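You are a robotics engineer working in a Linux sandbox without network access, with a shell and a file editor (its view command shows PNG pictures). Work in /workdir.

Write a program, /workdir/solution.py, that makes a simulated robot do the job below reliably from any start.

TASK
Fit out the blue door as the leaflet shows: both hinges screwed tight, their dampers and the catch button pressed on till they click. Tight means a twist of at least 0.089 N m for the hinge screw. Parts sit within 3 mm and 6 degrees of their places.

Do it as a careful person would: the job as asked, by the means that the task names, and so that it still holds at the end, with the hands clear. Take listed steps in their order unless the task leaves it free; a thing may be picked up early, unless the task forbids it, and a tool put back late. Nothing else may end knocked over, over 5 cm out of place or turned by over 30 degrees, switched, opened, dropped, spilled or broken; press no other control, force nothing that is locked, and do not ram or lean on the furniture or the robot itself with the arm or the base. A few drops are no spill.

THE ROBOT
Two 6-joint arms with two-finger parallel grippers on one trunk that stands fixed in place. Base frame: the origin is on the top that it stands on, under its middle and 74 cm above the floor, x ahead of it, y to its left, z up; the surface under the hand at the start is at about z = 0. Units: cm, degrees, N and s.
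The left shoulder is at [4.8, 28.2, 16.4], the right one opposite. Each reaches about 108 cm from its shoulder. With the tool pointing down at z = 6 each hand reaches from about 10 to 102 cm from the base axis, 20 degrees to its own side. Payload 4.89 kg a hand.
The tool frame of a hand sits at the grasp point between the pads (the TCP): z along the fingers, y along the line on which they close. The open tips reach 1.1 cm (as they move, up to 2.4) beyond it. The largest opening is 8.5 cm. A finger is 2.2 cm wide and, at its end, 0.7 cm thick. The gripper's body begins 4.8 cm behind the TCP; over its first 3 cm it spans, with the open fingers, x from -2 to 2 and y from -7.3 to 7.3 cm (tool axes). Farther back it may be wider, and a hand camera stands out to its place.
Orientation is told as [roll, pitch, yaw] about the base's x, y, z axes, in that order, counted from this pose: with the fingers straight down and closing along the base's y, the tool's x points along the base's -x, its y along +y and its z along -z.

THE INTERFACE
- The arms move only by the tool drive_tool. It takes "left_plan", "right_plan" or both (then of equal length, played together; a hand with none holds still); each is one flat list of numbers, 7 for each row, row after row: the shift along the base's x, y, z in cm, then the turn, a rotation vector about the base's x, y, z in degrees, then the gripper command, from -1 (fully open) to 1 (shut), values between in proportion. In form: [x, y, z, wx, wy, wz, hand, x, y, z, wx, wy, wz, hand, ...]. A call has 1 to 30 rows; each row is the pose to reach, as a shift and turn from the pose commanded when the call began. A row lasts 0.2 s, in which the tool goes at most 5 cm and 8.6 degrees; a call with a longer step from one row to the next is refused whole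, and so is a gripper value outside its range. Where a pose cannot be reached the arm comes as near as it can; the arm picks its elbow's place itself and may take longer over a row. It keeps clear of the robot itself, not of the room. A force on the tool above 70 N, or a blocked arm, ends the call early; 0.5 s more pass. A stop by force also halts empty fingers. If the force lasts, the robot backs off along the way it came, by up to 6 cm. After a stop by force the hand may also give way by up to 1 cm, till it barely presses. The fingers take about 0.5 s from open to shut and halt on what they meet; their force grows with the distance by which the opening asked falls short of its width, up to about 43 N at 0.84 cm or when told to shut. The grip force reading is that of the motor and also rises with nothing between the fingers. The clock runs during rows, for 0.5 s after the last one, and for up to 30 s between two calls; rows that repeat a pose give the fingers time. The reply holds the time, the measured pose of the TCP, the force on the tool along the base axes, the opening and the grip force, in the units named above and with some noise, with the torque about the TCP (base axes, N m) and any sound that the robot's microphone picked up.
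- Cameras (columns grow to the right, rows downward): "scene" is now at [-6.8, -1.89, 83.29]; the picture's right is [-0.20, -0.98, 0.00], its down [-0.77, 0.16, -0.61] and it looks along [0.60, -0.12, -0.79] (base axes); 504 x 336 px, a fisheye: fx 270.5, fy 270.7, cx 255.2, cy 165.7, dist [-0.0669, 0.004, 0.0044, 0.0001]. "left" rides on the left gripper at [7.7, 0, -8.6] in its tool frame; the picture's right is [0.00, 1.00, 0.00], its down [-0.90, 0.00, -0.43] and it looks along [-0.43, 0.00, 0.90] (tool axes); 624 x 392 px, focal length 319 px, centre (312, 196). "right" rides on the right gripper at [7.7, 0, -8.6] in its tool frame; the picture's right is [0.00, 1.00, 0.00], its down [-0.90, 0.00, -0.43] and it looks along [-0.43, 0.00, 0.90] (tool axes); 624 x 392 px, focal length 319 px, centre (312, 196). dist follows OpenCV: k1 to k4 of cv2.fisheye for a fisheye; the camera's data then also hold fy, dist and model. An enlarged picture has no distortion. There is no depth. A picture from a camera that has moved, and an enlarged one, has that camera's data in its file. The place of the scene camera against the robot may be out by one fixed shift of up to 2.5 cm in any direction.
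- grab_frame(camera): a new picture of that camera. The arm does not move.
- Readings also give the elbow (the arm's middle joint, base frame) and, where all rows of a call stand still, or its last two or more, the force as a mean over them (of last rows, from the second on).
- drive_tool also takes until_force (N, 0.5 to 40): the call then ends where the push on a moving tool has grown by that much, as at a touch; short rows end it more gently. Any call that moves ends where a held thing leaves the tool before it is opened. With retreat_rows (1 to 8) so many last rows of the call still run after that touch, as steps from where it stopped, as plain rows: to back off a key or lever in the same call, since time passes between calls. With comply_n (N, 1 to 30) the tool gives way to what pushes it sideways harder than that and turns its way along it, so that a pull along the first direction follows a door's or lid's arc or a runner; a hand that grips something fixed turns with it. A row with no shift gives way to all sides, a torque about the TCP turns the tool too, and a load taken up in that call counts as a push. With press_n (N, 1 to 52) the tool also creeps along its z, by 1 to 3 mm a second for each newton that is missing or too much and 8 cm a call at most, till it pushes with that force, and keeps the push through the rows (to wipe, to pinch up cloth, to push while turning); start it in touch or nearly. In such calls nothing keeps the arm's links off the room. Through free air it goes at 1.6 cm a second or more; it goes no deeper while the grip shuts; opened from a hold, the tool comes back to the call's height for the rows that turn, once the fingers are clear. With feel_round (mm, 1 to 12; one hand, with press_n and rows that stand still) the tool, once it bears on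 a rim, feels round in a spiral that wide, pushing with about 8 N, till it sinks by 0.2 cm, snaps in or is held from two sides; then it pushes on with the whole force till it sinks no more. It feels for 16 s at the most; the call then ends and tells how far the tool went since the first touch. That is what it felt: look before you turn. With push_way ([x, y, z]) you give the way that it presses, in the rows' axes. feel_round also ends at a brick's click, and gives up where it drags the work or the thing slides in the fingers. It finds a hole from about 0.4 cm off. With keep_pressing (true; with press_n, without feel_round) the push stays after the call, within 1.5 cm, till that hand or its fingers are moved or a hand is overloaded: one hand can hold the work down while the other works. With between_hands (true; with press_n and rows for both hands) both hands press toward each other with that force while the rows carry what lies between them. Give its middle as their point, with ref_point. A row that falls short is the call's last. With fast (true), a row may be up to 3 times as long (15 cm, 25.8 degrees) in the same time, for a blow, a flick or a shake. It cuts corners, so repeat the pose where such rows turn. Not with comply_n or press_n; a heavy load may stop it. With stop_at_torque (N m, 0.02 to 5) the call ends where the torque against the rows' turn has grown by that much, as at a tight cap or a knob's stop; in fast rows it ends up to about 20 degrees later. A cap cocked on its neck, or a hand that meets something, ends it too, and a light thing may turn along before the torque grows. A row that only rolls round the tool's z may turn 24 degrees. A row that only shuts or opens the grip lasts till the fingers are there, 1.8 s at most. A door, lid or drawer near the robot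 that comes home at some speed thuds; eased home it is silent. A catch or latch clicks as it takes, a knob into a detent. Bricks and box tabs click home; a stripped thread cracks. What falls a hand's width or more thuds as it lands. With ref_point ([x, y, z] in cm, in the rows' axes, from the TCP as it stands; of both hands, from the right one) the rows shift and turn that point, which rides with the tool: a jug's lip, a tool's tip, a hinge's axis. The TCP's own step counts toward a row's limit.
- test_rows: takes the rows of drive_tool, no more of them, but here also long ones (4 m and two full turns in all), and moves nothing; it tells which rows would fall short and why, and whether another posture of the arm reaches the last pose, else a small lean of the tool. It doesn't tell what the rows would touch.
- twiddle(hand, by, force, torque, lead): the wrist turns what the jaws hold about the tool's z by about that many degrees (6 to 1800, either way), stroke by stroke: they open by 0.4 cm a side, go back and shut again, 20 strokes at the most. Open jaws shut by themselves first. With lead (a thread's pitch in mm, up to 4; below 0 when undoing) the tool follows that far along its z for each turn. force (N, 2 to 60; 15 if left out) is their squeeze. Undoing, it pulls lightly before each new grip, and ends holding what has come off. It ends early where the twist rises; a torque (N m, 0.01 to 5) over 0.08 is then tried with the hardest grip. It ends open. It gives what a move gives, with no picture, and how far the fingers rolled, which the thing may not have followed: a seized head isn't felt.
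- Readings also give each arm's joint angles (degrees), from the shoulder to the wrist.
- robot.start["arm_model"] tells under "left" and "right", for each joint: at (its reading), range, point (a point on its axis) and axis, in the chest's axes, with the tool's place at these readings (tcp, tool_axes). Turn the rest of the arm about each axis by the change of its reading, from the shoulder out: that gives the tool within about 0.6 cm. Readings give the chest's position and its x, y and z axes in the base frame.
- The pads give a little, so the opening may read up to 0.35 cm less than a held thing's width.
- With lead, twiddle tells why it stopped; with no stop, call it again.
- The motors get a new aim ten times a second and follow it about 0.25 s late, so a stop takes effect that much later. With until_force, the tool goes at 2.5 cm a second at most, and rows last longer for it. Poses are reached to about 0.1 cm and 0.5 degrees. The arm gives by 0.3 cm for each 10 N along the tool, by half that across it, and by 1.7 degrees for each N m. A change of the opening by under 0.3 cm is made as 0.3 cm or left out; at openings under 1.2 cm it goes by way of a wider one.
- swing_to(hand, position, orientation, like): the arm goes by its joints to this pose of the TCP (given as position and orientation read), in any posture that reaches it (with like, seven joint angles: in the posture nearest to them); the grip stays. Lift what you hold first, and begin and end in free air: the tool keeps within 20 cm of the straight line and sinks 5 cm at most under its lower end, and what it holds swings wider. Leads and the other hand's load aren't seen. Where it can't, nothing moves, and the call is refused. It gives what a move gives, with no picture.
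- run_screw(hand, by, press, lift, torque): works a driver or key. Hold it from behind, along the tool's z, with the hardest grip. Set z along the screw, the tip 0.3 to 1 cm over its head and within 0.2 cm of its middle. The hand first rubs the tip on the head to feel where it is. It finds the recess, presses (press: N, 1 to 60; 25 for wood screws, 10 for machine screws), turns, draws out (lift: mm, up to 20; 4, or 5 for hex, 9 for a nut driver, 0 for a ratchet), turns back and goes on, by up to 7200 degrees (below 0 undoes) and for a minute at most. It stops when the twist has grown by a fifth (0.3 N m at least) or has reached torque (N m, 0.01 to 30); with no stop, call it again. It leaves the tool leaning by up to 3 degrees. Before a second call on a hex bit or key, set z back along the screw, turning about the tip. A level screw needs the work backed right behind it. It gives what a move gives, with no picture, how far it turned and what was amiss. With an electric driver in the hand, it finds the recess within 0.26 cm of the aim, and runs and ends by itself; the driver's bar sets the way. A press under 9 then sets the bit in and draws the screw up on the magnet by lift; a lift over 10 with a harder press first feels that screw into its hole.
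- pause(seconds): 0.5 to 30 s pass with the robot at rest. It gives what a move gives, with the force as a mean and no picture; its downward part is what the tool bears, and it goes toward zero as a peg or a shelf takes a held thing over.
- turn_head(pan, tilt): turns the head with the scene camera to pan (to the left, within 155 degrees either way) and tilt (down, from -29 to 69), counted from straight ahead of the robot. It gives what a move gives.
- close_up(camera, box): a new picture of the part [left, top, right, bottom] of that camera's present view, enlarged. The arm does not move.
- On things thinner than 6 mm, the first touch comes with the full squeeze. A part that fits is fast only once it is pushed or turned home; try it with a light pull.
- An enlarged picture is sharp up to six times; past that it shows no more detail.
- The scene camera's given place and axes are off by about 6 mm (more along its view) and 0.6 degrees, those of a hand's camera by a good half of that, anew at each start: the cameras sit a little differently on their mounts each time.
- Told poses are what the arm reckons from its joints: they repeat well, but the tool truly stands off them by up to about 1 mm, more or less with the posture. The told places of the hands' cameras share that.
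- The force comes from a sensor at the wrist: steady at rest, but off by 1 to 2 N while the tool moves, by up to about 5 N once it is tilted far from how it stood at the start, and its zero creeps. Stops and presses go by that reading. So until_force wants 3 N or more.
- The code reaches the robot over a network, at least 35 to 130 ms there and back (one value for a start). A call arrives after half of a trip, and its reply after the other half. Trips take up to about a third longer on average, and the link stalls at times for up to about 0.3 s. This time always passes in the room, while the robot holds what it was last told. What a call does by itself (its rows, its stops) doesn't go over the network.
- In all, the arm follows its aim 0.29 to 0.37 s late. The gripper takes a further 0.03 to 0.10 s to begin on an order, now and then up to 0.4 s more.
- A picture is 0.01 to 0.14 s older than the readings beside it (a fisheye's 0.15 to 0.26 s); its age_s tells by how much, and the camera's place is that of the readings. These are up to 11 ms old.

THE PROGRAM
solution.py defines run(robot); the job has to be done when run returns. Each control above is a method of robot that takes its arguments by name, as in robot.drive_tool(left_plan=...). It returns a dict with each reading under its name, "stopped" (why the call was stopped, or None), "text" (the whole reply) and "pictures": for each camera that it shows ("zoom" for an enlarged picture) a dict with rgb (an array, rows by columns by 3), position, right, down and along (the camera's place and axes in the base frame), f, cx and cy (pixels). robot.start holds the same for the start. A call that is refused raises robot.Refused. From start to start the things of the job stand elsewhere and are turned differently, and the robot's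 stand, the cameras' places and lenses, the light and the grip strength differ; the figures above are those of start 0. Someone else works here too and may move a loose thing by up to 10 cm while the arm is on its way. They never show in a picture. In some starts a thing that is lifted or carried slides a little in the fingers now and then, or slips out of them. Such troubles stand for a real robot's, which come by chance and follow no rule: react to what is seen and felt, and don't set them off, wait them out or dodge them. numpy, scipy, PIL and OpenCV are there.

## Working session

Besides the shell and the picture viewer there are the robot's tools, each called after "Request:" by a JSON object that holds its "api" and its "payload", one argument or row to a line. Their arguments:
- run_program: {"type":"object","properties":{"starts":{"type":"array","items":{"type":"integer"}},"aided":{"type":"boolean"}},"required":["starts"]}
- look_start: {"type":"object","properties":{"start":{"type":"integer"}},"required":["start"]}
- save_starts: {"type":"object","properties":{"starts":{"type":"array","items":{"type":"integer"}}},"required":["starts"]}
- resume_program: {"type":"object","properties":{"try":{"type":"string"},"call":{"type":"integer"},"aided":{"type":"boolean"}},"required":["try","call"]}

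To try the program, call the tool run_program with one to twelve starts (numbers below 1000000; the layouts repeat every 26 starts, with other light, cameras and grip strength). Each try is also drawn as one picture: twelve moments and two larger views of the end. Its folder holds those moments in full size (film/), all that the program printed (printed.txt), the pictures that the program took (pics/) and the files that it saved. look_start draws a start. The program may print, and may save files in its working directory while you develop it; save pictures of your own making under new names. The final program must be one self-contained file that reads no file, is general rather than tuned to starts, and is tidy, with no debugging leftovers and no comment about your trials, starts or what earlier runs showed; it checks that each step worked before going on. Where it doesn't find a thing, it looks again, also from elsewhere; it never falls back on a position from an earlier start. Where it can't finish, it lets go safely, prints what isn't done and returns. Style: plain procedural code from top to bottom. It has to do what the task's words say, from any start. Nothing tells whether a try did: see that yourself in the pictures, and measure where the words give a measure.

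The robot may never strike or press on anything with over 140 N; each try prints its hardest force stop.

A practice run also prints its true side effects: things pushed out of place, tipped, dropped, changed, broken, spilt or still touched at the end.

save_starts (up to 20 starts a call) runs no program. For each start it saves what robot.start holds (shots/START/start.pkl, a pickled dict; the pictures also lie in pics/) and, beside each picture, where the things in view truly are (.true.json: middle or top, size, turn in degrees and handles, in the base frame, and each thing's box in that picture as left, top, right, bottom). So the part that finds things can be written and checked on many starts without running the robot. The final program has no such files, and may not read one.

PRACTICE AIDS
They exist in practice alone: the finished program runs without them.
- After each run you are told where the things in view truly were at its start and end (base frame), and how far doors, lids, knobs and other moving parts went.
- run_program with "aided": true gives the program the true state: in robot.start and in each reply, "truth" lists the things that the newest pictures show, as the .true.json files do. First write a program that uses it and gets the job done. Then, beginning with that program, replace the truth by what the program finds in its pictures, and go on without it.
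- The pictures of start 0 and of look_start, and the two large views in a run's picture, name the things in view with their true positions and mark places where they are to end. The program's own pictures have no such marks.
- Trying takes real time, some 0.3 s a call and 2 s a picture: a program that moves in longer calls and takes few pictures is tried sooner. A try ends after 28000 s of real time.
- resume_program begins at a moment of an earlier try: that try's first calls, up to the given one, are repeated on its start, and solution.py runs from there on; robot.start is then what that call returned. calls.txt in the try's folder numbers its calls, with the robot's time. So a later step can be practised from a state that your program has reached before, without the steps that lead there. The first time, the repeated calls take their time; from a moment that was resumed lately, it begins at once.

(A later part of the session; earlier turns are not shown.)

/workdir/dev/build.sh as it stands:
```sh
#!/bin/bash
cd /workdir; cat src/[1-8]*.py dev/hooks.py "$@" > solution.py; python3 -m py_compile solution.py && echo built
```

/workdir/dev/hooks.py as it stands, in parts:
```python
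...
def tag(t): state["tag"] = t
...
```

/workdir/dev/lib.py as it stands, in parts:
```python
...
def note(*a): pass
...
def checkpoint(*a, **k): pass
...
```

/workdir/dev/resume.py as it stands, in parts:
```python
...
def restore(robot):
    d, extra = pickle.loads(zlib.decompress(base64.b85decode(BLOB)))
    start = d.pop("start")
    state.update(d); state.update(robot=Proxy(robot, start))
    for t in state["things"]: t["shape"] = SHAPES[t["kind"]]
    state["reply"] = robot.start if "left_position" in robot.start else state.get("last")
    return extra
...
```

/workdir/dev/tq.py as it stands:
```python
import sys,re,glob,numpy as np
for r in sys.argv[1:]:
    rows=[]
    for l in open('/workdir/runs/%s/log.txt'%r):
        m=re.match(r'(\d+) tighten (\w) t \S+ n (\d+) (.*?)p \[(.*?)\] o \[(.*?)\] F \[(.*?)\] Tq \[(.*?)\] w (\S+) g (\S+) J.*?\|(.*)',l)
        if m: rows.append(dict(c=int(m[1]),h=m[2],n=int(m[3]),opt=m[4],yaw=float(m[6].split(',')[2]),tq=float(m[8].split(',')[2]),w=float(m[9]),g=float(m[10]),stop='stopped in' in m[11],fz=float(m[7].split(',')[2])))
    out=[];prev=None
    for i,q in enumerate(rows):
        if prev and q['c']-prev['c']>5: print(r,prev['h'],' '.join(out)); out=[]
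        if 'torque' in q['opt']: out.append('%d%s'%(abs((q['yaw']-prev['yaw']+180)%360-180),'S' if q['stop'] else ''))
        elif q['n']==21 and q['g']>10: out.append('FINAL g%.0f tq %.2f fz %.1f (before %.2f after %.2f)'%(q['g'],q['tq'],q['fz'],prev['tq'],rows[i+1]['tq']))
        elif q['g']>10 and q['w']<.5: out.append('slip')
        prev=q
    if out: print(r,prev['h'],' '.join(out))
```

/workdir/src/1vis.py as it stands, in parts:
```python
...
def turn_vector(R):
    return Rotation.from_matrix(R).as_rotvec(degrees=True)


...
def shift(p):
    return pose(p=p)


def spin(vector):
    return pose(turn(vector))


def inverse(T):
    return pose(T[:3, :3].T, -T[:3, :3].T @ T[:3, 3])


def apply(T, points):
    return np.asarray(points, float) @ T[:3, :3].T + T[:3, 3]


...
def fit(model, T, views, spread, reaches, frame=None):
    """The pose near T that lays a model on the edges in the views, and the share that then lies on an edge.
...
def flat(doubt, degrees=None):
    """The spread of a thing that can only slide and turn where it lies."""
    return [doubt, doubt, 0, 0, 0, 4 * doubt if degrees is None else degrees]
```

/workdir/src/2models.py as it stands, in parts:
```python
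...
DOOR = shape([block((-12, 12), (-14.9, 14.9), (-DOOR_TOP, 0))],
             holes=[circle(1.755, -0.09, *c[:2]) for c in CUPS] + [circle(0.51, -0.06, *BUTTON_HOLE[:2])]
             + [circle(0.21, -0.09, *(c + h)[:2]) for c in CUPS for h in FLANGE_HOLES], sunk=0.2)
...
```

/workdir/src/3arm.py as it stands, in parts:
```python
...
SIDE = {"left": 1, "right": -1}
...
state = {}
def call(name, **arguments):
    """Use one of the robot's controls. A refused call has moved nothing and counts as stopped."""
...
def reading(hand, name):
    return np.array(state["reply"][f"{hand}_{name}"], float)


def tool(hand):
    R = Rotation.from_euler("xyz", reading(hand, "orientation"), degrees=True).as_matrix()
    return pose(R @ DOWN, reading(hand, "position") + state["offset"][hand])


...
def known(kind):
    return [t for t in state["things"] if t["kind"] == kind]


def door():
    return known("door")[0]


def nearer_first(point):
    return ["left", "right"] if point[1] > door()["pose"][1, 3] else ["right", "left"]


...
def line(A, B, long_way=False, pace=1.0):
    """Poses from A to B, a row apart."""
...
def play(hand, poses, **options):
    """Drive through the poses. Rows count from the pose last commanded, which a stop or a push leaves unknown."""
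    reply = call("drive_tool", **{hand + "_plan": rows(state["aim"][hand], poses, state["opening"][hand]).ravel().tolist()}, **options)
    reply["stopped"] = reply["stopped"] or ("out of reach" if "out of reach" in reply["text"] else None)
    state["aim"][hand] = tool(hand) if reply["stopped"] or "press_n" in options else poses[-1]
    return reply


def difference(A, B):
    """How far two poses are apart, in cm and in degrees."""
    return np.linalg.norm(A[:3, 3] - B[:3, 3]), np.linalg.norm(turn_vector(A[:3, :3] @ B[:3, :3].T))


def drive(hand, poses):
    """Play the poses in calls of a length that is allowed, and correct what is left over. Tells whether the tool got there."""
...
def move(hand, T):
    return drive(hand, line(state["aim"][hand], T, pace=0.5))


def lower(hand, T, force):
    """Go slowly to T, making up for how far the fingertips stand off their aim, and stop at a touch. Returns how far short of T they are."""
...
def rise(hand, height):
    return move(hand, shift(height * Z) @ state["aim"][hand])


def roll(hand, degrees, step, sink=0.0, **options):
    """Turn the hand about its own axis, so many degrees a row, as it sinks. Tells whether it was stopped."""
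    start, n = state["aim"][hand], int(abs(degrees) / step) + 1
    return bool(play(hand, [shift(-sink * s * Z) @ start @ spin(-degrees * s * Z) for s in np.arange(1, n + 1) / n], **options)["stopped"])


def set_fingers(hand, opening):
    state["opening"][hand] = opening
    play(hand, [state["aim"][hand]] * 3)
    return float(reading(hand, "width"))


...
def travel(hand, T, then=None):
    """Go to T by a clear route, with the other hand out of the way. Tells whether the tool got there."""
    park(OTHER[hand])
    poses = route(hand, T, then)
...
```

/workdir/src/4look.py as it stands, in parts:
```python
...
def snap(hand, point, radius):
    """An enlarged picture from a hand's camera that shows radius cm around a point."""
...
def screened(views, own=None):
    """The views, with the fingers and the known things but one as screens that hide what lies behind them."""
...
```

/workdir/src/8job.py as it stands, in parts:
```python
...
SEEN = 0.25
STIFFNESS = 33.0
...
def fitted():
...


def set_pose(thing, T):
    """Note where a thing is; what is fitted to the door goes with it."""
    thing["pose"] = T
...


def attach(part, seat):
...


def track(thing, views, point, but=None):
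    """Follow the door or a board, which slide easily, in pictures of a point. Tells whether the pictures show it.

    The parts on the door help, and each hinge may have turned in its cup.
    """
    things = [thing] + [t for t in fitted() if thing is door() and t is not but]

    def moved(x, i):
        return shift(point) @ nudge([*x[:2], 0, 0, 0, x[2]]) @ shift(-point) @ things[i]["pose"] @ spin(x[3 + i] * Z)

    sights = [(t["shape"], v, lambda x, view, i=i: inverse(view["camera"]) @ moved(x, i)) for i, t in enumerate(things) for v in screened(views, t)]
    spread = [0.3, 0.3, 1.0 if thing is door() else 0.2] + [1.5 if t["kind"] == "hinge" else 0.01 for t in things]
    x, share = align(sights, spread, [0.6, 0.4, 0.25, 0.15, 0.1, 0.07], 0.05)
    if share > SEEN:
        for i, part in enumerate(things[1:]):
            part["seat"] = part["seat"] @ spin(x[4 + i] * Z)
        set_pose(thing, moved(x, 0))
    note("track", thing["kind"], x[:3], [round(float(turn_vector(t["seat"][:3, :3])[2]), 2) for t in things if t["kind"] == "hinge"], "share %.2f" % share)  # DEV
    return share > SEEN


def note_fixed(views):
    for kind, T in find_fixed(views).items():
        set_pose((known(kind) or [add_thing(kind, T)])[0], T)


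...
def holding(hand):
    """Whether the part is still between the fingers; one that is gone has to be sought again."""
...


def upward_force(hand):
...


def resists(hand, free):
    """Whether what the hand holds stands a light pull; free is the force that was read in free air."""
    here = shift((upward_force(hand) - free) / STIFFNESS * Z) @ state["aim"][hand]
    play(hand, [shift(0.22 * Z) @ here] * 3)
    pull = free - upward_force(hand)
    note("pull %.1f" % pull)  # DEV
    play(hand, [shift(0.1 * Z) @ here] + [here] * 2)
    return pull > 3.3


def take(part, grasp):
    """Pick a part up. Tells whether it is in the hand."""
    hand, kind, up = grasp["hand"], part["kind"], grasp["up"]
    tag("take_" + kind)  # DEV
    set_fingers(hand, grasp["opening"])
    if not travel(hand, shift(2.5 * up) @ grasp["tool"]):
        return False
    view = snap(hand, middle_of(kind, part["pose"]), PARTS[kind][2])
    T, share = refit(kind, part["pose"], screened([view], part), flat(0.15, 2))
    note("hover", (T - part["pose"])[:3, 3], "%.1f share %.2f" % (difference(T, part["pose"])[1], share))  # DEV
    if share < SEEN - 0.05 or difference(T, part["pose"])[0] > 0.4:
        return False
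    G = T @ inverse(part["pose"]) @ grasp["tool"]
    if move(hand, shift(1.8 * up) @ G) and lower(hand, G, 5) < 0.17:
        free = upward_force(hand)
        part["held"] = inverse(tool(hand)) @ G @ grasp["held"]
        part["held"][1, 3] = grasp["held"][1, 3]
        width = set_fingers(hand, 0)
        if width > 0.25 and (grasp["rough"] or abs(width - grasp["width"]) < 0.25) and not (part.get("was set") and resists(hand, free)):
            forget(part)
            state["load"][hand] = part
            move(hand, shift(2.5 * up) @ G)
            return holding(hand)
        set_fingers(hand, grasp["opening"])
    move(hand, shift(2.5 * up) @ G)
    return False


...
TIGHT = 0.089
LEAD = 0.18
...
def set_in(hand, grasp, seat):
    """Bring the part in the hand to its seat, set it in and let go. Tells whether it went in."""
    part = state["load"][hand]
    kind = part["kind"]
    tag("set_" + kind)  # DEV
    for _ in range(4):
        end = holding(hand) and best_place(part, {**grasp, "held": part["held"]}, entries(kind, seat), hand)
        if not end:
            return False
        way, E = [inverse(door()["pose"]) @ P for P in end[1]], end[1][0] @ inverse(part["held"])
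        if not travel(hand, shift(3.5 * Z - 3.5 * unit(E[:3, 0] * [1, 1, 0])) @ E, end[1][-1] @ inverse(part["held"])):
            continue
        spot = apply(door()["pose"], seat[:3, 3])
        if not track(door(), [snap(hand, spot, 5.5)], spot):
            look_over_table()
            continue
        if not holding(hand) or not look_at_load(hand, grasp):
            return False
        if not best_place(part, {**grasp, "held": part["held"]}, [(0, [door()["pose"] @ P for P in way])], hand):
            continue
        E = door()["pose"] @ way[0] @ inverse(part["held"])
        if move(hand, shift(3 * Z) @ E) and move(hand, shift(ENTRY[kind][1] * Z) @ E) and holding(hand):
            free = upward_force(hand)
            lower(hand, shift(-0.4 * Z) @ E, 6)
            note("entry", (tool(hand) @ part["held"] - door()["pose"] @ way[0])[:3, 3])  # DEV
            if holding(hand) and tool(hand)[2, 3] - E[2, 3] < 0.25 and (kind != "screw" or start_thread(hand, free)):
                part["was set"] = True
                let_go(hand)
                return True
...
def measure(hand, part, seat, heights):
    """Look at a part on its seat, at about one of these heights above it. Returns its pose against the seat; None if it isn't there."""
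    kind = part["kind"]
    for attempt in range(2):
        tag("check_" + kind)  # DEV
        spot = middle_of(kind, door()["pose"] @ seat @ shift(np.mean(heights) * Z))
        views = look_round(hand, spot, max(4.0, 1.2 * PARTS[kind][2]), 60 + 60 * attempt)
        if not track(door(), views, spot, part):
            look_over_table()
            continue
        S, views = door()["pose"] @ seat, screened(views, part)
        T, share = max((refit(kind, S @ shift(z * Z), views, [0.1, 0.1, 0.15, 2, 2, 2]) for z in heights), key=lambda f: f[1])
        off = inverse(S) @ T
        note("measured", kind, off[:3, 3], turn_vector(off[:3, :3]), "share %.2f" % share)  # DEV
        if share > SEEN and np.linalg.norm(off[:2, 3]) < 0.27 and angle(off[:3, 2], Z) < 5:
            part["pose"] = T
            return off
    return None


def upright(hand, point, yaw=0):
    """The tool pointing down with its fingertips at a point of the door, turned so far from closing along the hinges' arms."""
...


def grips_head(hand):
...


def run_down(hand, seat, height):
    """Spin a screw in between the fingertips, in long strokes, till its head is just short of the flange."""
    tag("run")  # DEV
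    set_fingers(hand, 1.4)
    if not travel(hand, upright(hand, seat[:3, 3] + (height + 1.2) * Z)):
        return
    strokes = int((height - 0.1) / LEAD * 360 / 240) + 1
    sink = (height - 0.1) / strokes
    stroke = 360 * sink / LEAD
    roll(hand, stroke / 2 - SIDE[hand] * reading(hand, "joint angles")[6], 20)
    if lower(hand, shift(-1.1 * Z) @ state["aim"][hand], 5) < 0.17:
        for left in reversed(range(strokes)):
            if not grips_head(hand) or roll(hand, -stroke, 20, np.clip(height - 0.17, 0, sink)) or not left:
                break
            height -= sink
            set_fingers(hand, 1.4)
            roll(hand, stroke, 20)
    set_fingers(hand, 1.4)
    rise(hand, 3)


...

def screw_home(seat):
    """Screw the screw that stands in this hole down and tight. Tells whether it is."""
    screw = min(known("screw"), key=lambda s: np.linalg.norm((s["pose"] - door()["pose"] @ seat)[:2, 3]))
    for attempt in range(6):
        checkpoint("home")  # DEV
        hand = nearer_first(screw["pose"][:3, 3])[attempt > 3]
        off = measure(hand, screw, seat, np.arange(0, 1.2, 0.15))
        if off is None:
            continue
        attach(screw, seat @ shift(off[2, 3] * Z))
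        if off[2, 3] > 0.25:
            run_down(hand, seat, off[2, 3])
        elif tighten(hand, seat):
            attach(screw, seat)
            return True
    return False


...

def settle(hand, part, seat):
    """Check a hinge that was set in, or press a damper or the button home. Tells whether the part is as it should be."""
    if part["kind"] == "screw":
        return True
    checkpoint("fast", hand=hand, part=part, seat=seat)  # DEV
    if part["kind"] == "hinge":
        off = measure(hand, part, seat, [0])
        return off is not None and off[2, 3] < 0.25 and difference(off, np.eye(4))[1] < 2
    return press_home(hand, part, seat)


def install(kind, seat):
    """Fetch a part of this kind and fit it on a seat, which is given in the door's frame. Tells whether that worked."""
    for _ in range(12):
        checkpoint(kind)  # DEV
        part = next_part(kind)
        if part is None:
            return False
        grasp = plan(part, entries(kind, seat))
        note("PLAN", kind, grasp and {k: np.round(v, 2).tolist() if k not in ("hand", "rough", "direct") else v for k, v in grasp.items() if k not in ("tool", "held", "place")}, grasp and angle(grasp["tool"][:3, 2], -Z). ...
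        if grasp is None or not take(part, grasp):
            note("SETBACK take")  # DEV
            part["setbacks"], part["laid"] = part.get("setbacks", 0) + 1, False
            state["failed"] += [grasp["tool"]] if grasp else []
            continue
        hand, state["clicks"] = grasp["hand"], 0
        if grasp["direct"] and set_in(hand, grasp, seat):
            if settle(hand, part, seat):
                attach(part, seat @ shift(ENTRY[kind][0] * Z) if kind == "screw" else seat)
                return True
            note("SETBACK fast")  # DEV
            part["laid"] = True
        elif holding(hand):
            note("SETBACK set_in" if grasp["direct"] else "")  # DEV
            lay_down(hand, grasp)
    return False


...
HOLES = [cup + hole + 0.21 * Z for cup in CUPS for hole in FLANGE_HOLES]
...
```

```bash
cd /workdir; cat > solution.py <<'E'
import numpy as np
def run(robot):
    r=robot.drive_tool(right_plan=[0,0,0,0,0,0,1]*8,left_plan=[0,0,0,0,0,0,1]*8)
    print('g',r['left_finger_force'],r['right_finger_force'])
E
grep -h "^[0-9]* .* w 0.0 g" runs/046_start{1,3,20}/log.txt | awk '{for(i=1;i<=NF;i++) if($i=="g") print $(i+1)}' | tr '\n' ' '
```

```text
33.0 35.8 35.2 35.6 35.7 35.9 35.9 35.9 36.4 35.5 37.2 35.3 32.3 35.3 35.5 36.1 35.6 35.8 37.3 37.1 37.0 36.2 36.1 37.0 37.2 37.4 37.0 37.4 36.9 36.9 37.2 36.8 36.4 37.4 35.7 36.7 36.9 37.3 37.3 37.5 37.4 37.1 33.1 33.4 33.3 32.7 36.2 35.9 32.8 32.8 33.8 33.3 32.9 33.2 34.9 34.6 34.8 35.1 35.2 36.0 36.4 36.5 34.9 35.2 36.6 35.8 36.1 36.3 36.3 36.1 36.5 35.8 36.2 36.3 36.7 34.5 36.3 36.3 36.6 35.9 36.1 36.3 36.0 31.1 32.1 34.8 34.9 32.2 31.7 32.3 32.2 32.5 32.2 40.9 41.0 41.3 41.3 40.4 41.4 41.7 41.3 41.0 41.3 41.3 40.6 41.3 40.9 40.7 41.1 40.9 40.8 41.0 41.1 41.2 40.7 41.1 41.2 40.7 40.3 40.6 41.1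 40.5 41.0 40.4 41.0 40.8 38.3 38.7 38.5 38.9 40.9 41.1 38.3 38.7 38.4 38.3 38.4 38.6 
```

Request:
{"api": "run_program", "payload": {
  "starts": [0,2,4,5,7,8,9,10],
  "aided": true
}}

```text
start 0: the program ran to its end; ended at 3 s after 1 calls; force stops 0; side effects: none; picture: runs/047_start0/film.png
truly, at the start (base frame, cm): top-box door middle [36.0, 0.0, 0.9], turned -90.0 degrees; concealed hinge middle [38.5, 40.8, 1.7], turned -39.0 degrees; concealed hinge middle [31.6, 23.2, 1.9], turned -20.0 degrees; hinge screw middle [43.1, -17.2, 0.4], turned 114.0 degrees; hinge screw middle [53.5, -16.6, 0.4], turned 103.0 degrees; hinge screw middle [48.1, -40.2, 1.2], turned -12.0 degrees; soft-close damper middle [50.0, 33.4, 1.4], turned 24.0 degrees; soft-close damper middle [43.4, 26.8, 1.9], turned 38.0 degrees; hinge leaflet middle [63.6, 40.4, 13.3], turned -89.0 degrees; screw parts board middle [36.4, -33.7, 1.0], turned -79.0 degrees; hinge parts board middle [36.0, 29.5, 1.1], turned -90.0 degrees; stubby screwdriver middle [30.8, -36.3, 2.6], turned -79.0 degrees
truly, at the end (base frame, cm): top-box door middle [36.0, 0.0, 0.9], turned -90.0 degrees; concealed hinge middle [38.5, 40.8, 1.7], turned -39.0 degrees; concealed hinge middle [31.6, 23.2, 1.9], turned -20.0 degrees; hinge screw middle [43.1, -17.2, 0.4], turned 114.0 degrees; hinge screw middle [53.5, -16.6, 0.4], turned 103.0 degrees; hinge screw middle [48.1, -40.2, 1.2], turned -12.0 degrees; soft-close damper middle [50.0, 33.4, 1.4], turned 24.0 degrees; soft-close damper middle [43.4, 26.8, 1.9], turned 38.0 degrees; hinge leaflet middle [63.6, 40.4, 13.3], turned -89.0 degrees; screw parts board middle [36.4, -33.7, 1.0], turned -79.0 degrees; hinge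 parts board middle [36.0, 29.5, 1.1], turned -90.0 degrees; stubby screwdriver middle [30.8, -36.3, 2.6], turned -79.0 degrees
g 32.6 35.2

start 2: the program ran to its end; ended at 3 s after 1 calls; force stops 0; side effects: none; picture: runs/047_start2/film.png
truly, at the start (base frame, cm): top-box door middle [31.9, -4.3, 0.9], turned -92.0 degrees; concealed hinge middle [25.8, 30.7, 2.2], turned -102.0 degrees; concealed hinge middle [31.4, 20.1, 2.4], turned -90.0 degrees; hinge screw middle [60.6, -29.3, 0.3], turned -57.0 degrees; soft-close damper middle [51.0, 20.0, 1.2], turned 148.0 degrees; soft-close damper middle [39.9, 15.4, 1.9], turned 123.0 degrees; catch button middle [45.2, -31.1, 1.0], turned 172.0 degrees; hinge leaflet middle [63.0, 36.0, 13.3], turned -90.0 degrees; screw parts board middle [32.3, -38.9, 1.0], turned -109.0 degrees; hinge parts board middle [36.1, 25.0, 1.1], turned -90.0 degrees; stubby screwdriver middle [26.1, -38.4, 2.6], turned -109.0 degrees
truly, at the end (base frame, cm): top-box door middle [31.9, -4.3, 0.9], turned -92.0 degrees; concealed hinge middle [25.8, 30.7, 2.2], turned -102.0 degrees; concealed hinge middle [31.4, 20.1, 2.4], turned -90.0 degrees; hinge screw middle [60.6, -29.3, 0.3], turned -57.0 degrees; soft-close damper middle [51.0, 20.0, 1.2], turned 148.0 degrees; soft-close damper middle [39.9, 15.4, 1.9], turned 123.0 degrees; catch button middle [45.2, -31.1, 1.0], turned 172.0 degrees; hinge leaflet middle [63.0, 36.0, 13.3], turned -90.0 degrees; screw parts board middle [32.3, -38.9, 1.0], turned -109.0 degrees; hinge parts board middle [36.1, 25.0, 1.1], turned -90.0 degrees; stubby screwdriver middle [26.1, -38.4, 2.6], turned -109.0 degrees
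g 36.7 36.4

start 4: the program ran to its end; ended at 3 s after 1 calls; force stops 0; side effects: none; picture: runs/047_start4/film.png
truly, at the start (base frame, cm): top-box door middle [28.6, -0.1, 0.9], turned -91.0 degrees; concealed hinge middle [26.6, 41.8, 1.2], turned 84.0 degrees; concealed hinge middle [24.1, 21.8, 2.1], turned -72.0 degrees; hinge screw middle [43.8, -20.2, 1.2], turned -13.0 degrees; soft-close damper middle [39.8, 30.2, 1.9], turned 50.0 degrees; soft-close damper middle [35.2, 23.6, 1.9], turned -13.0 degrees; hinge leaflet middle [57.9, 41.4, 13.3], turned -90.0 degrees; screw parts board middle [31.0, -29.5, 1.0], turned -90.0 degrees; stubby screwdriver middle [25.0, -31.0, 2.6], turned -90.0 degrees; hinge parts board middle [31.5, 29.1, 1.1], turned -90.0 degrees
truly, at the end (base frame, cm): top-box door middle [28.6, -0.1, 0.9], turned -91.0 degrees; concealed hinge middle [26.6, 41.8, 1.2], turned 84.0 degrees; concealed hinge middle [24.1, 21.8, 2.1], turned -72.0 degrees; hinge screw middle [43.8, -20.2, 1.2], turned -13.0 degrees; soft-close damper middle [39.8, 30.2, 1.9], turned 50.0 degrees; soft-close damper middle [35.2, 23.6, 1.9], turned -13.0 degrees; hinge leaflet middle [57.9, 41.4, 13.3], turned -90.0 degrees; screw parts board middle [31.0, -29.5, 1.0], turned -90.0 degrees; stubby screwdriver middle [25.0, -31.0, 2.6], turned -90.0 degrees; hinge parts board middle [31.5, 29.1, 1.1], turned -90.0 degrees
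g 34.5 34.4

start 5: the program ran to its end; ended at 3 s after 1 calls; force stops 0; side effects: none; picture: runs/047_start5/film.png
truly, at the start (base frame, cm): top-box door middle [36.0, 5.0, 0.9], turned -90.0 degrees; concealed hinge middle [28.4, 45.8, 1.7], turned -70.0 degrees; concealed hinge middle [31.2, 27.5, 1.9], turned -35.0 degrees; hinge screw middle [52.9, -22.6, 0.3], turned 12.0 degrees; soft-close damper middle [43.5, 35.7, 1.9], turned 123.0 degrees; soft-close damper middle [45.3, 25.4, 1.9], turned 17.0 degrees; hinge leaflet middle [61.7, 44.2, 13.3], turned -88.0 degrees; hinge parts board middle [36.0, 34.5, 1.1], turned -90.0 degrees; screw parts board middle [36.0, -24.5, 1.0], turned -90.0 degrees; stubby screwdriver middle [30.0, -26.0, 2.6], turned -90.0 degrees
truly, at the end (base frame, cm): top-box door middle [36.0, 5.0, 0.9], turned -90.0 degrees; concealed hinge middle [28.4, 45.8, 1.7], turned -70.0 degrees; concealed hinge middle [31.2, 27.5, 1.9], turned -35.0 degrees; hinge screw middle [52.9, -22.6, 0.3], turned 12.0 degrees; soft-close damper middle [43.5, 35.7, 1.9], turned 123.0 degrees; soft-close damper middle [45.3, 25.4, 1.9], turned 17.0 degrees; hinge leaflet middle [61.7, 44.2, 13.3], turned -88.0 degrees; hinge parts board middle [36.0, 34.5, 1.1], turned -90.0 degrees; screw parts board middle [36.0, -24.5, 1.0], turned -90.0 degrees; stubby screwdriver middle [30.0, -26.0, 2.6], turned -90.0 degrees
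g 39.1 39.1

start 7: the program ran to its end; ended at 3 s after 1 calls; force stops 0; side effects: none; picture: runs/047_start7/film.png
truly, at the start (base frame, cm): top-box door middle [31.0, 0.0, 0.9], turned -90.0 degrees; concealed hinge middle [26.5, 36.1, 2.1], turned 100.0 degrees; concealed hinge middle [25.2, 26.3, 2.4], turned -93.0 degrees; soft-close damper middle [42.7, 32.7, 1.9], turned 160.0 degrees; soft-close damper middle [29.1, 19.4, 1.4], turned -93.0 degrees; hinge leaflet middle [55.8, 41.5, 13.3], turned -90.0 degrees; hinge parts board middle [30.2, 30.8, 1.1], turned -93.0 degrees; screw parts board middle [31.0, -29.5, 1.0], turned -90.0 degrees
truly, at the end (base frame, cm): top-box door middle [31.0, 0.0, 0.9], turned -90.0 degrees; concealed hinge middle [26.5, 36.1, 2.1], turned 100.0 degrees; concealed hinge middle [25.2, 26.3, 2.4], turned -93.0 degrees; soft-close damper middle [42.7, 32.7, 1.9], turned 160.0 degrees; soft-close damper middle [29.1, 19.4, 1.4], turned -93.0 degrees; hinge leaflet middle [55.8, 41.5, 13.3], turned -90.0 degrees; hinge parts board middle [30.2, 30.8, 1.1], turned -93.0 degrees; screw parts board middle [31.0, -29.5, 1.0], turned -90.0 degrees
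g 33.6 33.4

start 8: the program ran to its end; ended at 3 s after 1 calls; force stops 0; side effects: none; picture: runs/047_start8/film.png
truly, at the start (base frame, cm): top-box door middle [36.0, 0.0, 0.9], turned -90.0 degrees; concealed hinge middle [19.4, 35.2, 1.2], turned 112.0 degrees; concealed hinge middle [30.5, 22.0, 1.9], turned 126.0 degrees; soft-close damper middle [48.9, 18.1, 1.4], turned -77.0 degrees; soft-close damper middle [41.7, 19.6, 1.9], turned -65.0 degrees; hinge parts board middle [35.8, 29.7, 1.1], turned -93.0 degrees; hinge leaflet middle [63.1, 43.7, 13.3], turned -90.0 degrees; screw parts board middle [36.0, -29.5, 1.0], turned -90.0 degrees
truly, at the end (base frame, cm): top-box door middle [36.0, 0.0, 0.9], turned -90.0 degrees; concealed hinge middle [19.4, 35.2, 1.2], turned 112.0 degrees; concealed hinge middle [30.5, 22.0, 1.9], turned 126.0 degrees; soft-close damper middle [48.9, 18.1, 1.4], turned -77.0 degrees; soft-close damper middle [41.7, 19.6, 1.9], turned -65.0 degrees; hinge parts board middle [35.8, 29.7, 1.1], turned -93.0 degrees; hinge leaflet middle [63.1, 43.7, 13.3], turned -90.0 degrees; screw parts board middle [36.0, -29.5, 1.0], turned -90.0 degrees
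g 39.5 39.6

start 9: the program ran to its end; ended at 3 s after 1 calls; force stops 0; side effects: none; picture: runs/047_start9/film.png
truly, at the start (base frame, cm): top-box door middle [28.2, -0.4, 0.9], turned -93.0 degrees; concealed hinge middle [37.4, 39.2, 1.9], turned -105.0 degrees; concealed hinge middle [26.6, 23.4, 2.1], turned 81.0 degrees; hinge screw middle [57.5, -26.3, 0.3], turned 101.0 degrees; soft-close damper middle [41.6, 30.9, 1.9], turned -44.0 degrees; soft-close damper middle [35.2, 27.2, 1.9], turned -25.0 degrees; hinge leaflet middle [56.5, 42.0, 13.3], turned -90.0 degrees; hinge parts board middle [30.1, 29.3, 1.1], turned -93.0 degrees
truly, at the end (base frame, cm): top-box door middle [28.2, -0.4, 0.9], turned -93.0 degrees; concealed hinge middle [37.4, 39.2, 1.9], turned -105.0 degrees; concealed hinge middle [26.6, 23.4, 2.1], turned 81.0 degrees; hinge screw middle [57.5, -26.3, 0.3], turned 101.0 degrees; soft-close damper middle [41.6, 30.9, 1.9], turned -44.0 degrees; soft-close damper middle [35.2, 27.2, 1.9], turned -25.0 degrees; hinge leaflet middle [56.5, 42.0, 13.3], turned -90.0 degrees; hinge parts board middle [30.1, 29.3, 1.1], turned -93.0 degrees
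g 37.8 37.6

start 10: the program ran to its end; ended at 3 s after 1 calls; force stops 0; side effects: none; picture: runs/047_start10/film.png
truly, at the start (base frame, cm): top-box door middle [34.6, -5.9, 0.9], turned -87.0 degrees; concealed hinge middle [32.2, 38.6, 1.2], turned 15.0 degrees; concealed hinge middle [30.4, 17.1, 2.0], turned 28.0 degrees; hinge screw middle [54.6, -19.9, 0.3], turned 66.0 degrees; soft-close damper middle [38.9, 26.8, 1.9], turned -143.0 degrees; soft-close damper middle [40.0, 18.1, 1.9], turned 48.0 degrees; hinge leaflet middle [61.4, 32.8, 13.3], turned -88.0 degrees; screw parts board middle [36.0, -34.5, 1.0], turned -90.0 degrees; stubby screwdriver middle [30.0, -36.0, 2.6], turned -90.0 degrees; hinge parts board middle [36.0, 24.5, 1.1], turned -90.0 degrees
truly, at the end (base frame, cm): top-box door middle [34.6, -5.9, 0.9], turned -87.0 degrees; concealed hinge middle [32.2, 38.6, 1.2], turned 15.0 degrees; concealed hinge middle [30.4, 17.1, 2.0], turned 28.0 degrees; hinge screw middle [54.6, -19.9, 0.3], turned 66.0 degrees; soft-close damper middle [38.9, 26.8, 1.9], turned -143.0 degrees; soft-close damper middle [40.0, 18.1, 1.9], turned 48.0 degrees; hinge leaflet middle [61.4, 32.8, 13.3], turned -88.0 degrees; screw parts board middle [36.0, -34.5, 1.0], turned -90.0 degrees; stubby screwdriver middle [30.0, -36.0, 2.6], turned -90.0 degrees; hinge parts board middle [36.0, 24.5, 1.1], turned -90.0 degrees
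g 31.8 34.2
```

```bash
cd /workdir; ls runs/046_start3/ck* | tail -12 | tr '\n' ' '; cat > /tmp/x.py <<'E'
def run(robot):
    restore(robot)
    hand='right'; seat=shift(HOLES[3])
    def yaw():
        r=call('grab_frame',camera=hand); p=(door()['pose']@seat)[:3,3]
        c=[t for t in r['truth'] if 'screw' in t['name'] and np.linalg.norm(np.array(t['centre'])-p)<1.5]
        return c[0]['yaw'] if c else None
    def row(r):
        m=re.search(r'row (\d+)',r['stopped'] or ''); return int(m[1]) if m else '-'
    scr=min(known("screw"), key=lambda s: np.linalg.norm((s["pose"] - door()["pose"] @ seat)[:2, 3]))
    measure(hand,scr,seat,[0])
    set_fingers(hand,1.4); travel(hand,upright(hand,seat[:3,3]+3*Z))
    def stroke(deg,step,**o):
        S=state['aim'][hand]; n=int(abs(deg)/step)+1
        return play(hand,[S@spin(-deg*s*Z) for s in np.arange(1,n+1)/n],**o)
    P=upright(hand,seat[:3,3]+3*Z,35)
    for tq in (.02,.03,.04,.05,.06,.07):
        out=[]
        for k in range(5):
            drive(hand,line(state['aim'][hand],P)); out.append(row(stroke(-70,4,stop_at_torque=tq)))
        print('free',tq,out)
    travel(hand,upright(hand,seat[:3,3]+1.2*Z))
    lower(hand, upright(hand, seat[:3, 3] - 0.4 * Z), 4)
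    flange = tool(hand)[2, 3] - upright(hand, seat[:3, 3])[2, 3]
    P=upright(hand, seat[:3, 3] + (flange + 0.03) * Z, 35)
    move(hand,P); print('yaw at first',yaw(), flange)
    for step in (2.5,5,10,20,20,2.5):
        drive(hand,line(state['aim'][hand],P)); set_fingers(hand,0); r=stroke(-70,step); tq=r['right_torque'][2]; w=r['right_width']; set_fingers(hand,1.4)
        print('pass',step,tq,w,yaw())
    for step in (4,10):
      for tq in (.1,.11,.12,.13,.14,.15,.17):
        out=[]
        for k in range(3):
            drive(hand,line(state['aim'][hand],P)); set_fingers(hand,0); out.append(row(stroke(-70,step,stop_at_torque=tq))); set_fingers(hand,1.4)
        print('slip',step,tq,out,yaw())
    rise(hand,3)
E
python3 dev/resume.py $(ls runs/046_start3/ck*_end.pkl) /tmp/x.py
```

```text
runs/046_start3/ck0680_home.pkl runs/046_start3/ck0720_home.pkl runs/046_start3/ck0766_home.pkl runs/046_start3/ck0810_damper.pkl runs/046_start3/ck0867_damper.pkl runs/046_start3/ck0893_fast.pkl runs/046_start3/ck0920_damper.pkl runs/046_start3/ck0944_damper.pkl runs/046_start3/ck0970_fast.pkl runs/046_start3/ck0995_button.pkl runs/046_start3/ck1026_fast.pkl runs/046_start3/ck1053_end.pkl built
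```

```bash
cd /workdir; python3 dev/resume.py runs/046_start3/ck0810_damper.pkl /tmp/x.py
```

```text
built
```

Request:
{"api": "resume_program", "payload": {
  "try": "046_start3",
  "call": 810,
  "aided": true
}}

```text
start 3: the program ran to its end; ended at 2244 s after 362 calls; force stops 0; side effects: none; picture: runs/048_start3/film.png
truly, at the start (base frame, cm): top-box door middle [31.0, 0.0, 0.9], turned -90.0 degrees; concealed hinge middle [38.2, 43.4, 1.2], turned 46.0 degrees; concealed hinge middle [25.5, 21.9, 2.2], turned 74.0 degrees; soft-close damper middle [34.6, 30.3, 1.9], turned -142.0 degrees; soft-close damper middle [36.0, 17.4, 1.4], turned 90.0 degrees; hinge leaflet middle [56.1, 38.5, 13.3], turned -91.0 degrees; screw parts board middle [31.0, -29.5, 1.0], turned -90.0 degrees; hinge parts board middle [31.0, 29.5, 1.1], turned -90.0 degrees; stubby screwdriver middle [25.0, -31.0, 2.6], turned -90.0 degrees
truly, at the end (base frame, cm): top-box door middle [30.8, -0.1, 0.9], turned -90.0 degrees; concealed hinge middle [43.3, 8.3, 2.1], turned -92.0 degrees; concealed hinge middle [43.3, -8.7, 2.1], turned -92.0 degrees; hinge screw middle [39.9, -11.2, 1.6], turned -51.0 degrees; hinge screw middle [40.0, -6.0, 1.6], turned 164.0 degrees; soft-close damper middle [34.6, 30.3, 1.9], turned -142.0 degrees; soft-close damper middle [36.0, 17.4, 1.4], turned 90.0 degrees; catch button middle [32.3, -22.1, 1.9], turned -78.0 degrees; screw parts board middle [31.0, -29.5, 1.0], turned -90.0 degrees; stubby screwdriver middle [25.0, -31.0, 2.6], turned -90.0 degrees; hinge leaflet middle [56.1, 38.5, 13.3], turned -91.0 degrees; hinge parts board middle [31.0, 29.5, 1.1], turned -90.0 degrees
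free 0.02 ['-', '-', '-', '-', '-']
free 0.03 ['-', '-', '-', '-', '-']
free 0.04 ['-', '-', '-', '-', '-']
free 0.05 ['-', '-', '-', '-', '-']
free 0.06 ['-', '-', '-', '-', '-']
free 0.07 ['-', '-', '-', '-', '-']
yaw at first -48.0 -0.018266745585114208
pass 2.5 0.08 0.87 -49.0
pass 5 0.12 0.87 -49.0
pass 10 0.09 0.87 -50.0
pass 20 0.13 0.87 -50.0
pass 20 0.11 0.87 -50.0
pass 2.5 0.07 0.87 -50.0
slip 4 0.1 [8, 3, 9] -50.0
slip 4 0.11 [8, 3, 8] -50.0
slip 4 0.12 [8, 9, 8] -50.0
slip 4 0.13 [8, '-', 9] -50.0
slip 4 0.14 ['-', 9, 9] -51.0
slip 4 0.15 [9, 9, 8] -51.0
slip 4 0.17 ['-', '-', '-'] -52.0
slip 10 0.1 [3, 2, 2] -51.0
slip 10 0.11 [2, 5, 5] -51.0
slip 10 0.12 [5, 3, 5] -51.0
slip 10 0.13 [5, 5, 5] -51.0
slip 10 0.14 [5, 5, 5] -51.0
slip 10 0.15 [5, 5, 5] -51.0
slip 10 0.17 ['-', '-', '-'] -51.0
```

```bash
cd /workdir; python3 - <<'E'
s=open('src/8job.py').read()
def rep(a,b,n=1):
    global s
    assert s.count(a)>=1,a
    s=s.replace(a,b)
def between(a,b,new):
    global s
    i=s.index(a); j=s.index(b,i)
    s=s[:i]+new+s[j:]
rep('''spread = [0.3, 0.3, 1.0 if thing is door() else 0.2] +''','''spread = [0.3, 0.3, 0.03 if thing is door() else 0.2] +''')
rep('''def note_fixed(views):''','''def track_door(hand, views, point, but=None):
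    """Follow the door, first in a wide picture, which tells how it is turned, and then in the close ones."""
    T, share = fit(DOOR, door()["pose"], screened([snap(hand, point, 20)], door()), flat(0.5, 1), [1.2, 0.8, 0.5, 0.35, 0.25], shift(point))
    note("wide", (apply(T @ inverse(door()["pose"]), point) - point)[:2], "yaw %.2f share %.2f" % (turn_vector(T[:3, :3])[2], share))  # DEV
    if share > SEEN:
        set_pose(door(), T)
    return track(door(), views, point, but)


def note_fixed(views):''')
between('def resists(','def take(','''def resists(hand, free):
    """Whether what the hand holds stands a light pull; free is the force that was read in free air."""
    here = shift((upward_force(hand) - free) / STIFFNESS * Z) @ state["aim"][hand]
    play(hand, [shift(0.17 * Z) @ here] + [shift(0.34 * Z) @ here] * 3)
    pull = free - upward_force(hand)
    note("pull %.1f" % pull)  # DEV
    play(hand, [shift(z * Z) @ here for z in (0.25, 0.17, 0.08, 0, 0)])
    return pull > 2.5


''')
rep('''    for _ in range(4):
        end = holding(hand) and best_place''','''    for aside in np.outer([0, 0.08, -0.08, 0.15, -0.15], Y if kind == "damper" else X):
        end = holding(hand) and best_place''')
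rep('''if not track(door(), [snap(hand, spot, 5.5)], spot):''','''if not track_door(hand, [snap(hand, spot, 5.5)], spot):''')
rep('''E = door()["pose"] @ way[0] @ inverse(part["held"])''','''E = door()["pose"] @ shift(aside) @ way[0] @ inverse(part["held"])''')
rep('''if not track(door(), views, spot, part):''','''if not views or not track_door(hand, views, spot, part):''')
between('def run_down(','def screw_home(','''def straddle(hand, seat, height):
    """Feel for the flange with the fingers on either side of a screw's head. Returns the point where they touch; None if they don't get there."""
    set_fingers(hand, 1.4)
    if not travel(hand, upright(hand, seat[:3, 3] + (height + 1.2) * Z)):
        return None
    lower(hand, upright(hand, seat[:3, 3] - 0.4 * Z), 4)
    flange = tool(hand)[2, 3] - upright(hand, seat[:3, 3])[2, 3]
    note("flange %.3f" % flange)  # DEV
    return seat[:3, 3] + flange * Z if abs(flange) < 0.2 else None


def run_down(hand, flange, height):
    """Spin a screw in between the fingertips, in long strokes that pass over the hinge's knuckle, till its head is nearly down."""
    tag("run")  # DEV
    heads = np.linspace(height, 0.14, int((height - 0.14) / LEAD * 360 / 240) + 2)
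    stroke, tips = 360 * (heads[0] - heads[1]) / LEAD, np.maximum(heads - 0.15, 0.22)
    if not move(hand, upright(hand, flange + tips[0] * Z)):
        return
    back = stroke / 2 - SIDE[hand] * reading(hand, "joint angles")[6]
    for sink in -np.diff(tips):
        if roll(hand, back, 20) or not grips_head(hand) or roll(hand, -stroke, 20, sink):
            return
        set_fingers(hand, 1.4)
        back = stroke


def tighten(hand, flange):
    """Turn a screw in short strokes till it has stood the twist twice. Tells whether it has.

    The hand rolls back a little at a stop, so two strokes in which the fingers slide round the head come last.
    """
    tag("tighten")  # DEV
    start, firm = upright(hand, flange + 0.04 * Z, 35), 0
    for _ in range(18):
        if not drive(hand, line(state["aim"][hand], start)) or not grips_head(hand):
            return False
        if firm < 2:
            stopped = roll(hand, -70, 4, stop_at_torque=TIGHT + 0.005)
            firm = firm + 1 if stopped and (firm == 0 or difference(tool(hand), start)[1] < 45) else int(stopped)
        elif not roll(hand, -70, 7) and reading(hand, "width") > 0.7:
            firm += 1
        set_fingers(hand, 1.4)
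        if firm == 4:
            return True
    return False


''')
rep('''        if off[2, 3] > 0.25:
            run_down(hand, seat, off[2, 3])
        elif tighten(hand, seat):
            attach(screw, seat)
            return True
''','''        flange, tight = straddle(hand, seat, off[2, 3]), False
        if flange is not None and off[2, 3] > 0.3:
            run_down(hand, flange, off[2, 3])
        elif flange is not None:
            tight = tighten(hand, flange)
        set_fingers(hand, 1.4)
        rise(hand, 3)
        if tight:
            attach(screw, seat)
            return True
''')
rep('''def settle(hand''','''def square_up(hinge):
    """Turn a hinge that stands askew in its cup back into line, by closing the fingers on its arm."""
    hand, seat = nearer_first(hinge["pose"][:3, 3])[0], shift(hinge["seat"][:3, 3])
    tag("square")  # DEV
    grip = upright(hand, apply(seat, [5.4, 0, 0.9]), 90 * SIDE[hand])
    set_fingers(hand, 5)
    if travel(hand, shift(2.5 * Z) @ grip):
        if lower(hand, grip, 5) < 0.17:
            for opening in (3.5, 2.5, 1.8, 1.2, 2.5):
                set_fingers(hand, opening)
            attach(hinge, seat)
        rise(hand, 3)


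def settle(hand''')
rep('''        checkpoint(kind)  # DEV
''','''        checkpoint(kind)  # DEV
        for hinge in (h for h in fitted() if h["kind"] == "hinge" and kind == "screw"):
            bare = all(np.linalg.norm((s["seat"] - hinge["seat"])[:2, 3]) > 4 for s in fitted() if s["kind"] == "screw")
            if bare and abs(turn_vector(hinge["seat"][:3, :3])[2]) > 2.5:
                square_up(hinge)
''')
open('src/8job.py','w').write(s)
s=open('dev/tq.py').read().replace("q['n']==21","q['n']==11"); open('dev/tq.py','w').write(s)
E
dev/build.sh
```

```text
built
```

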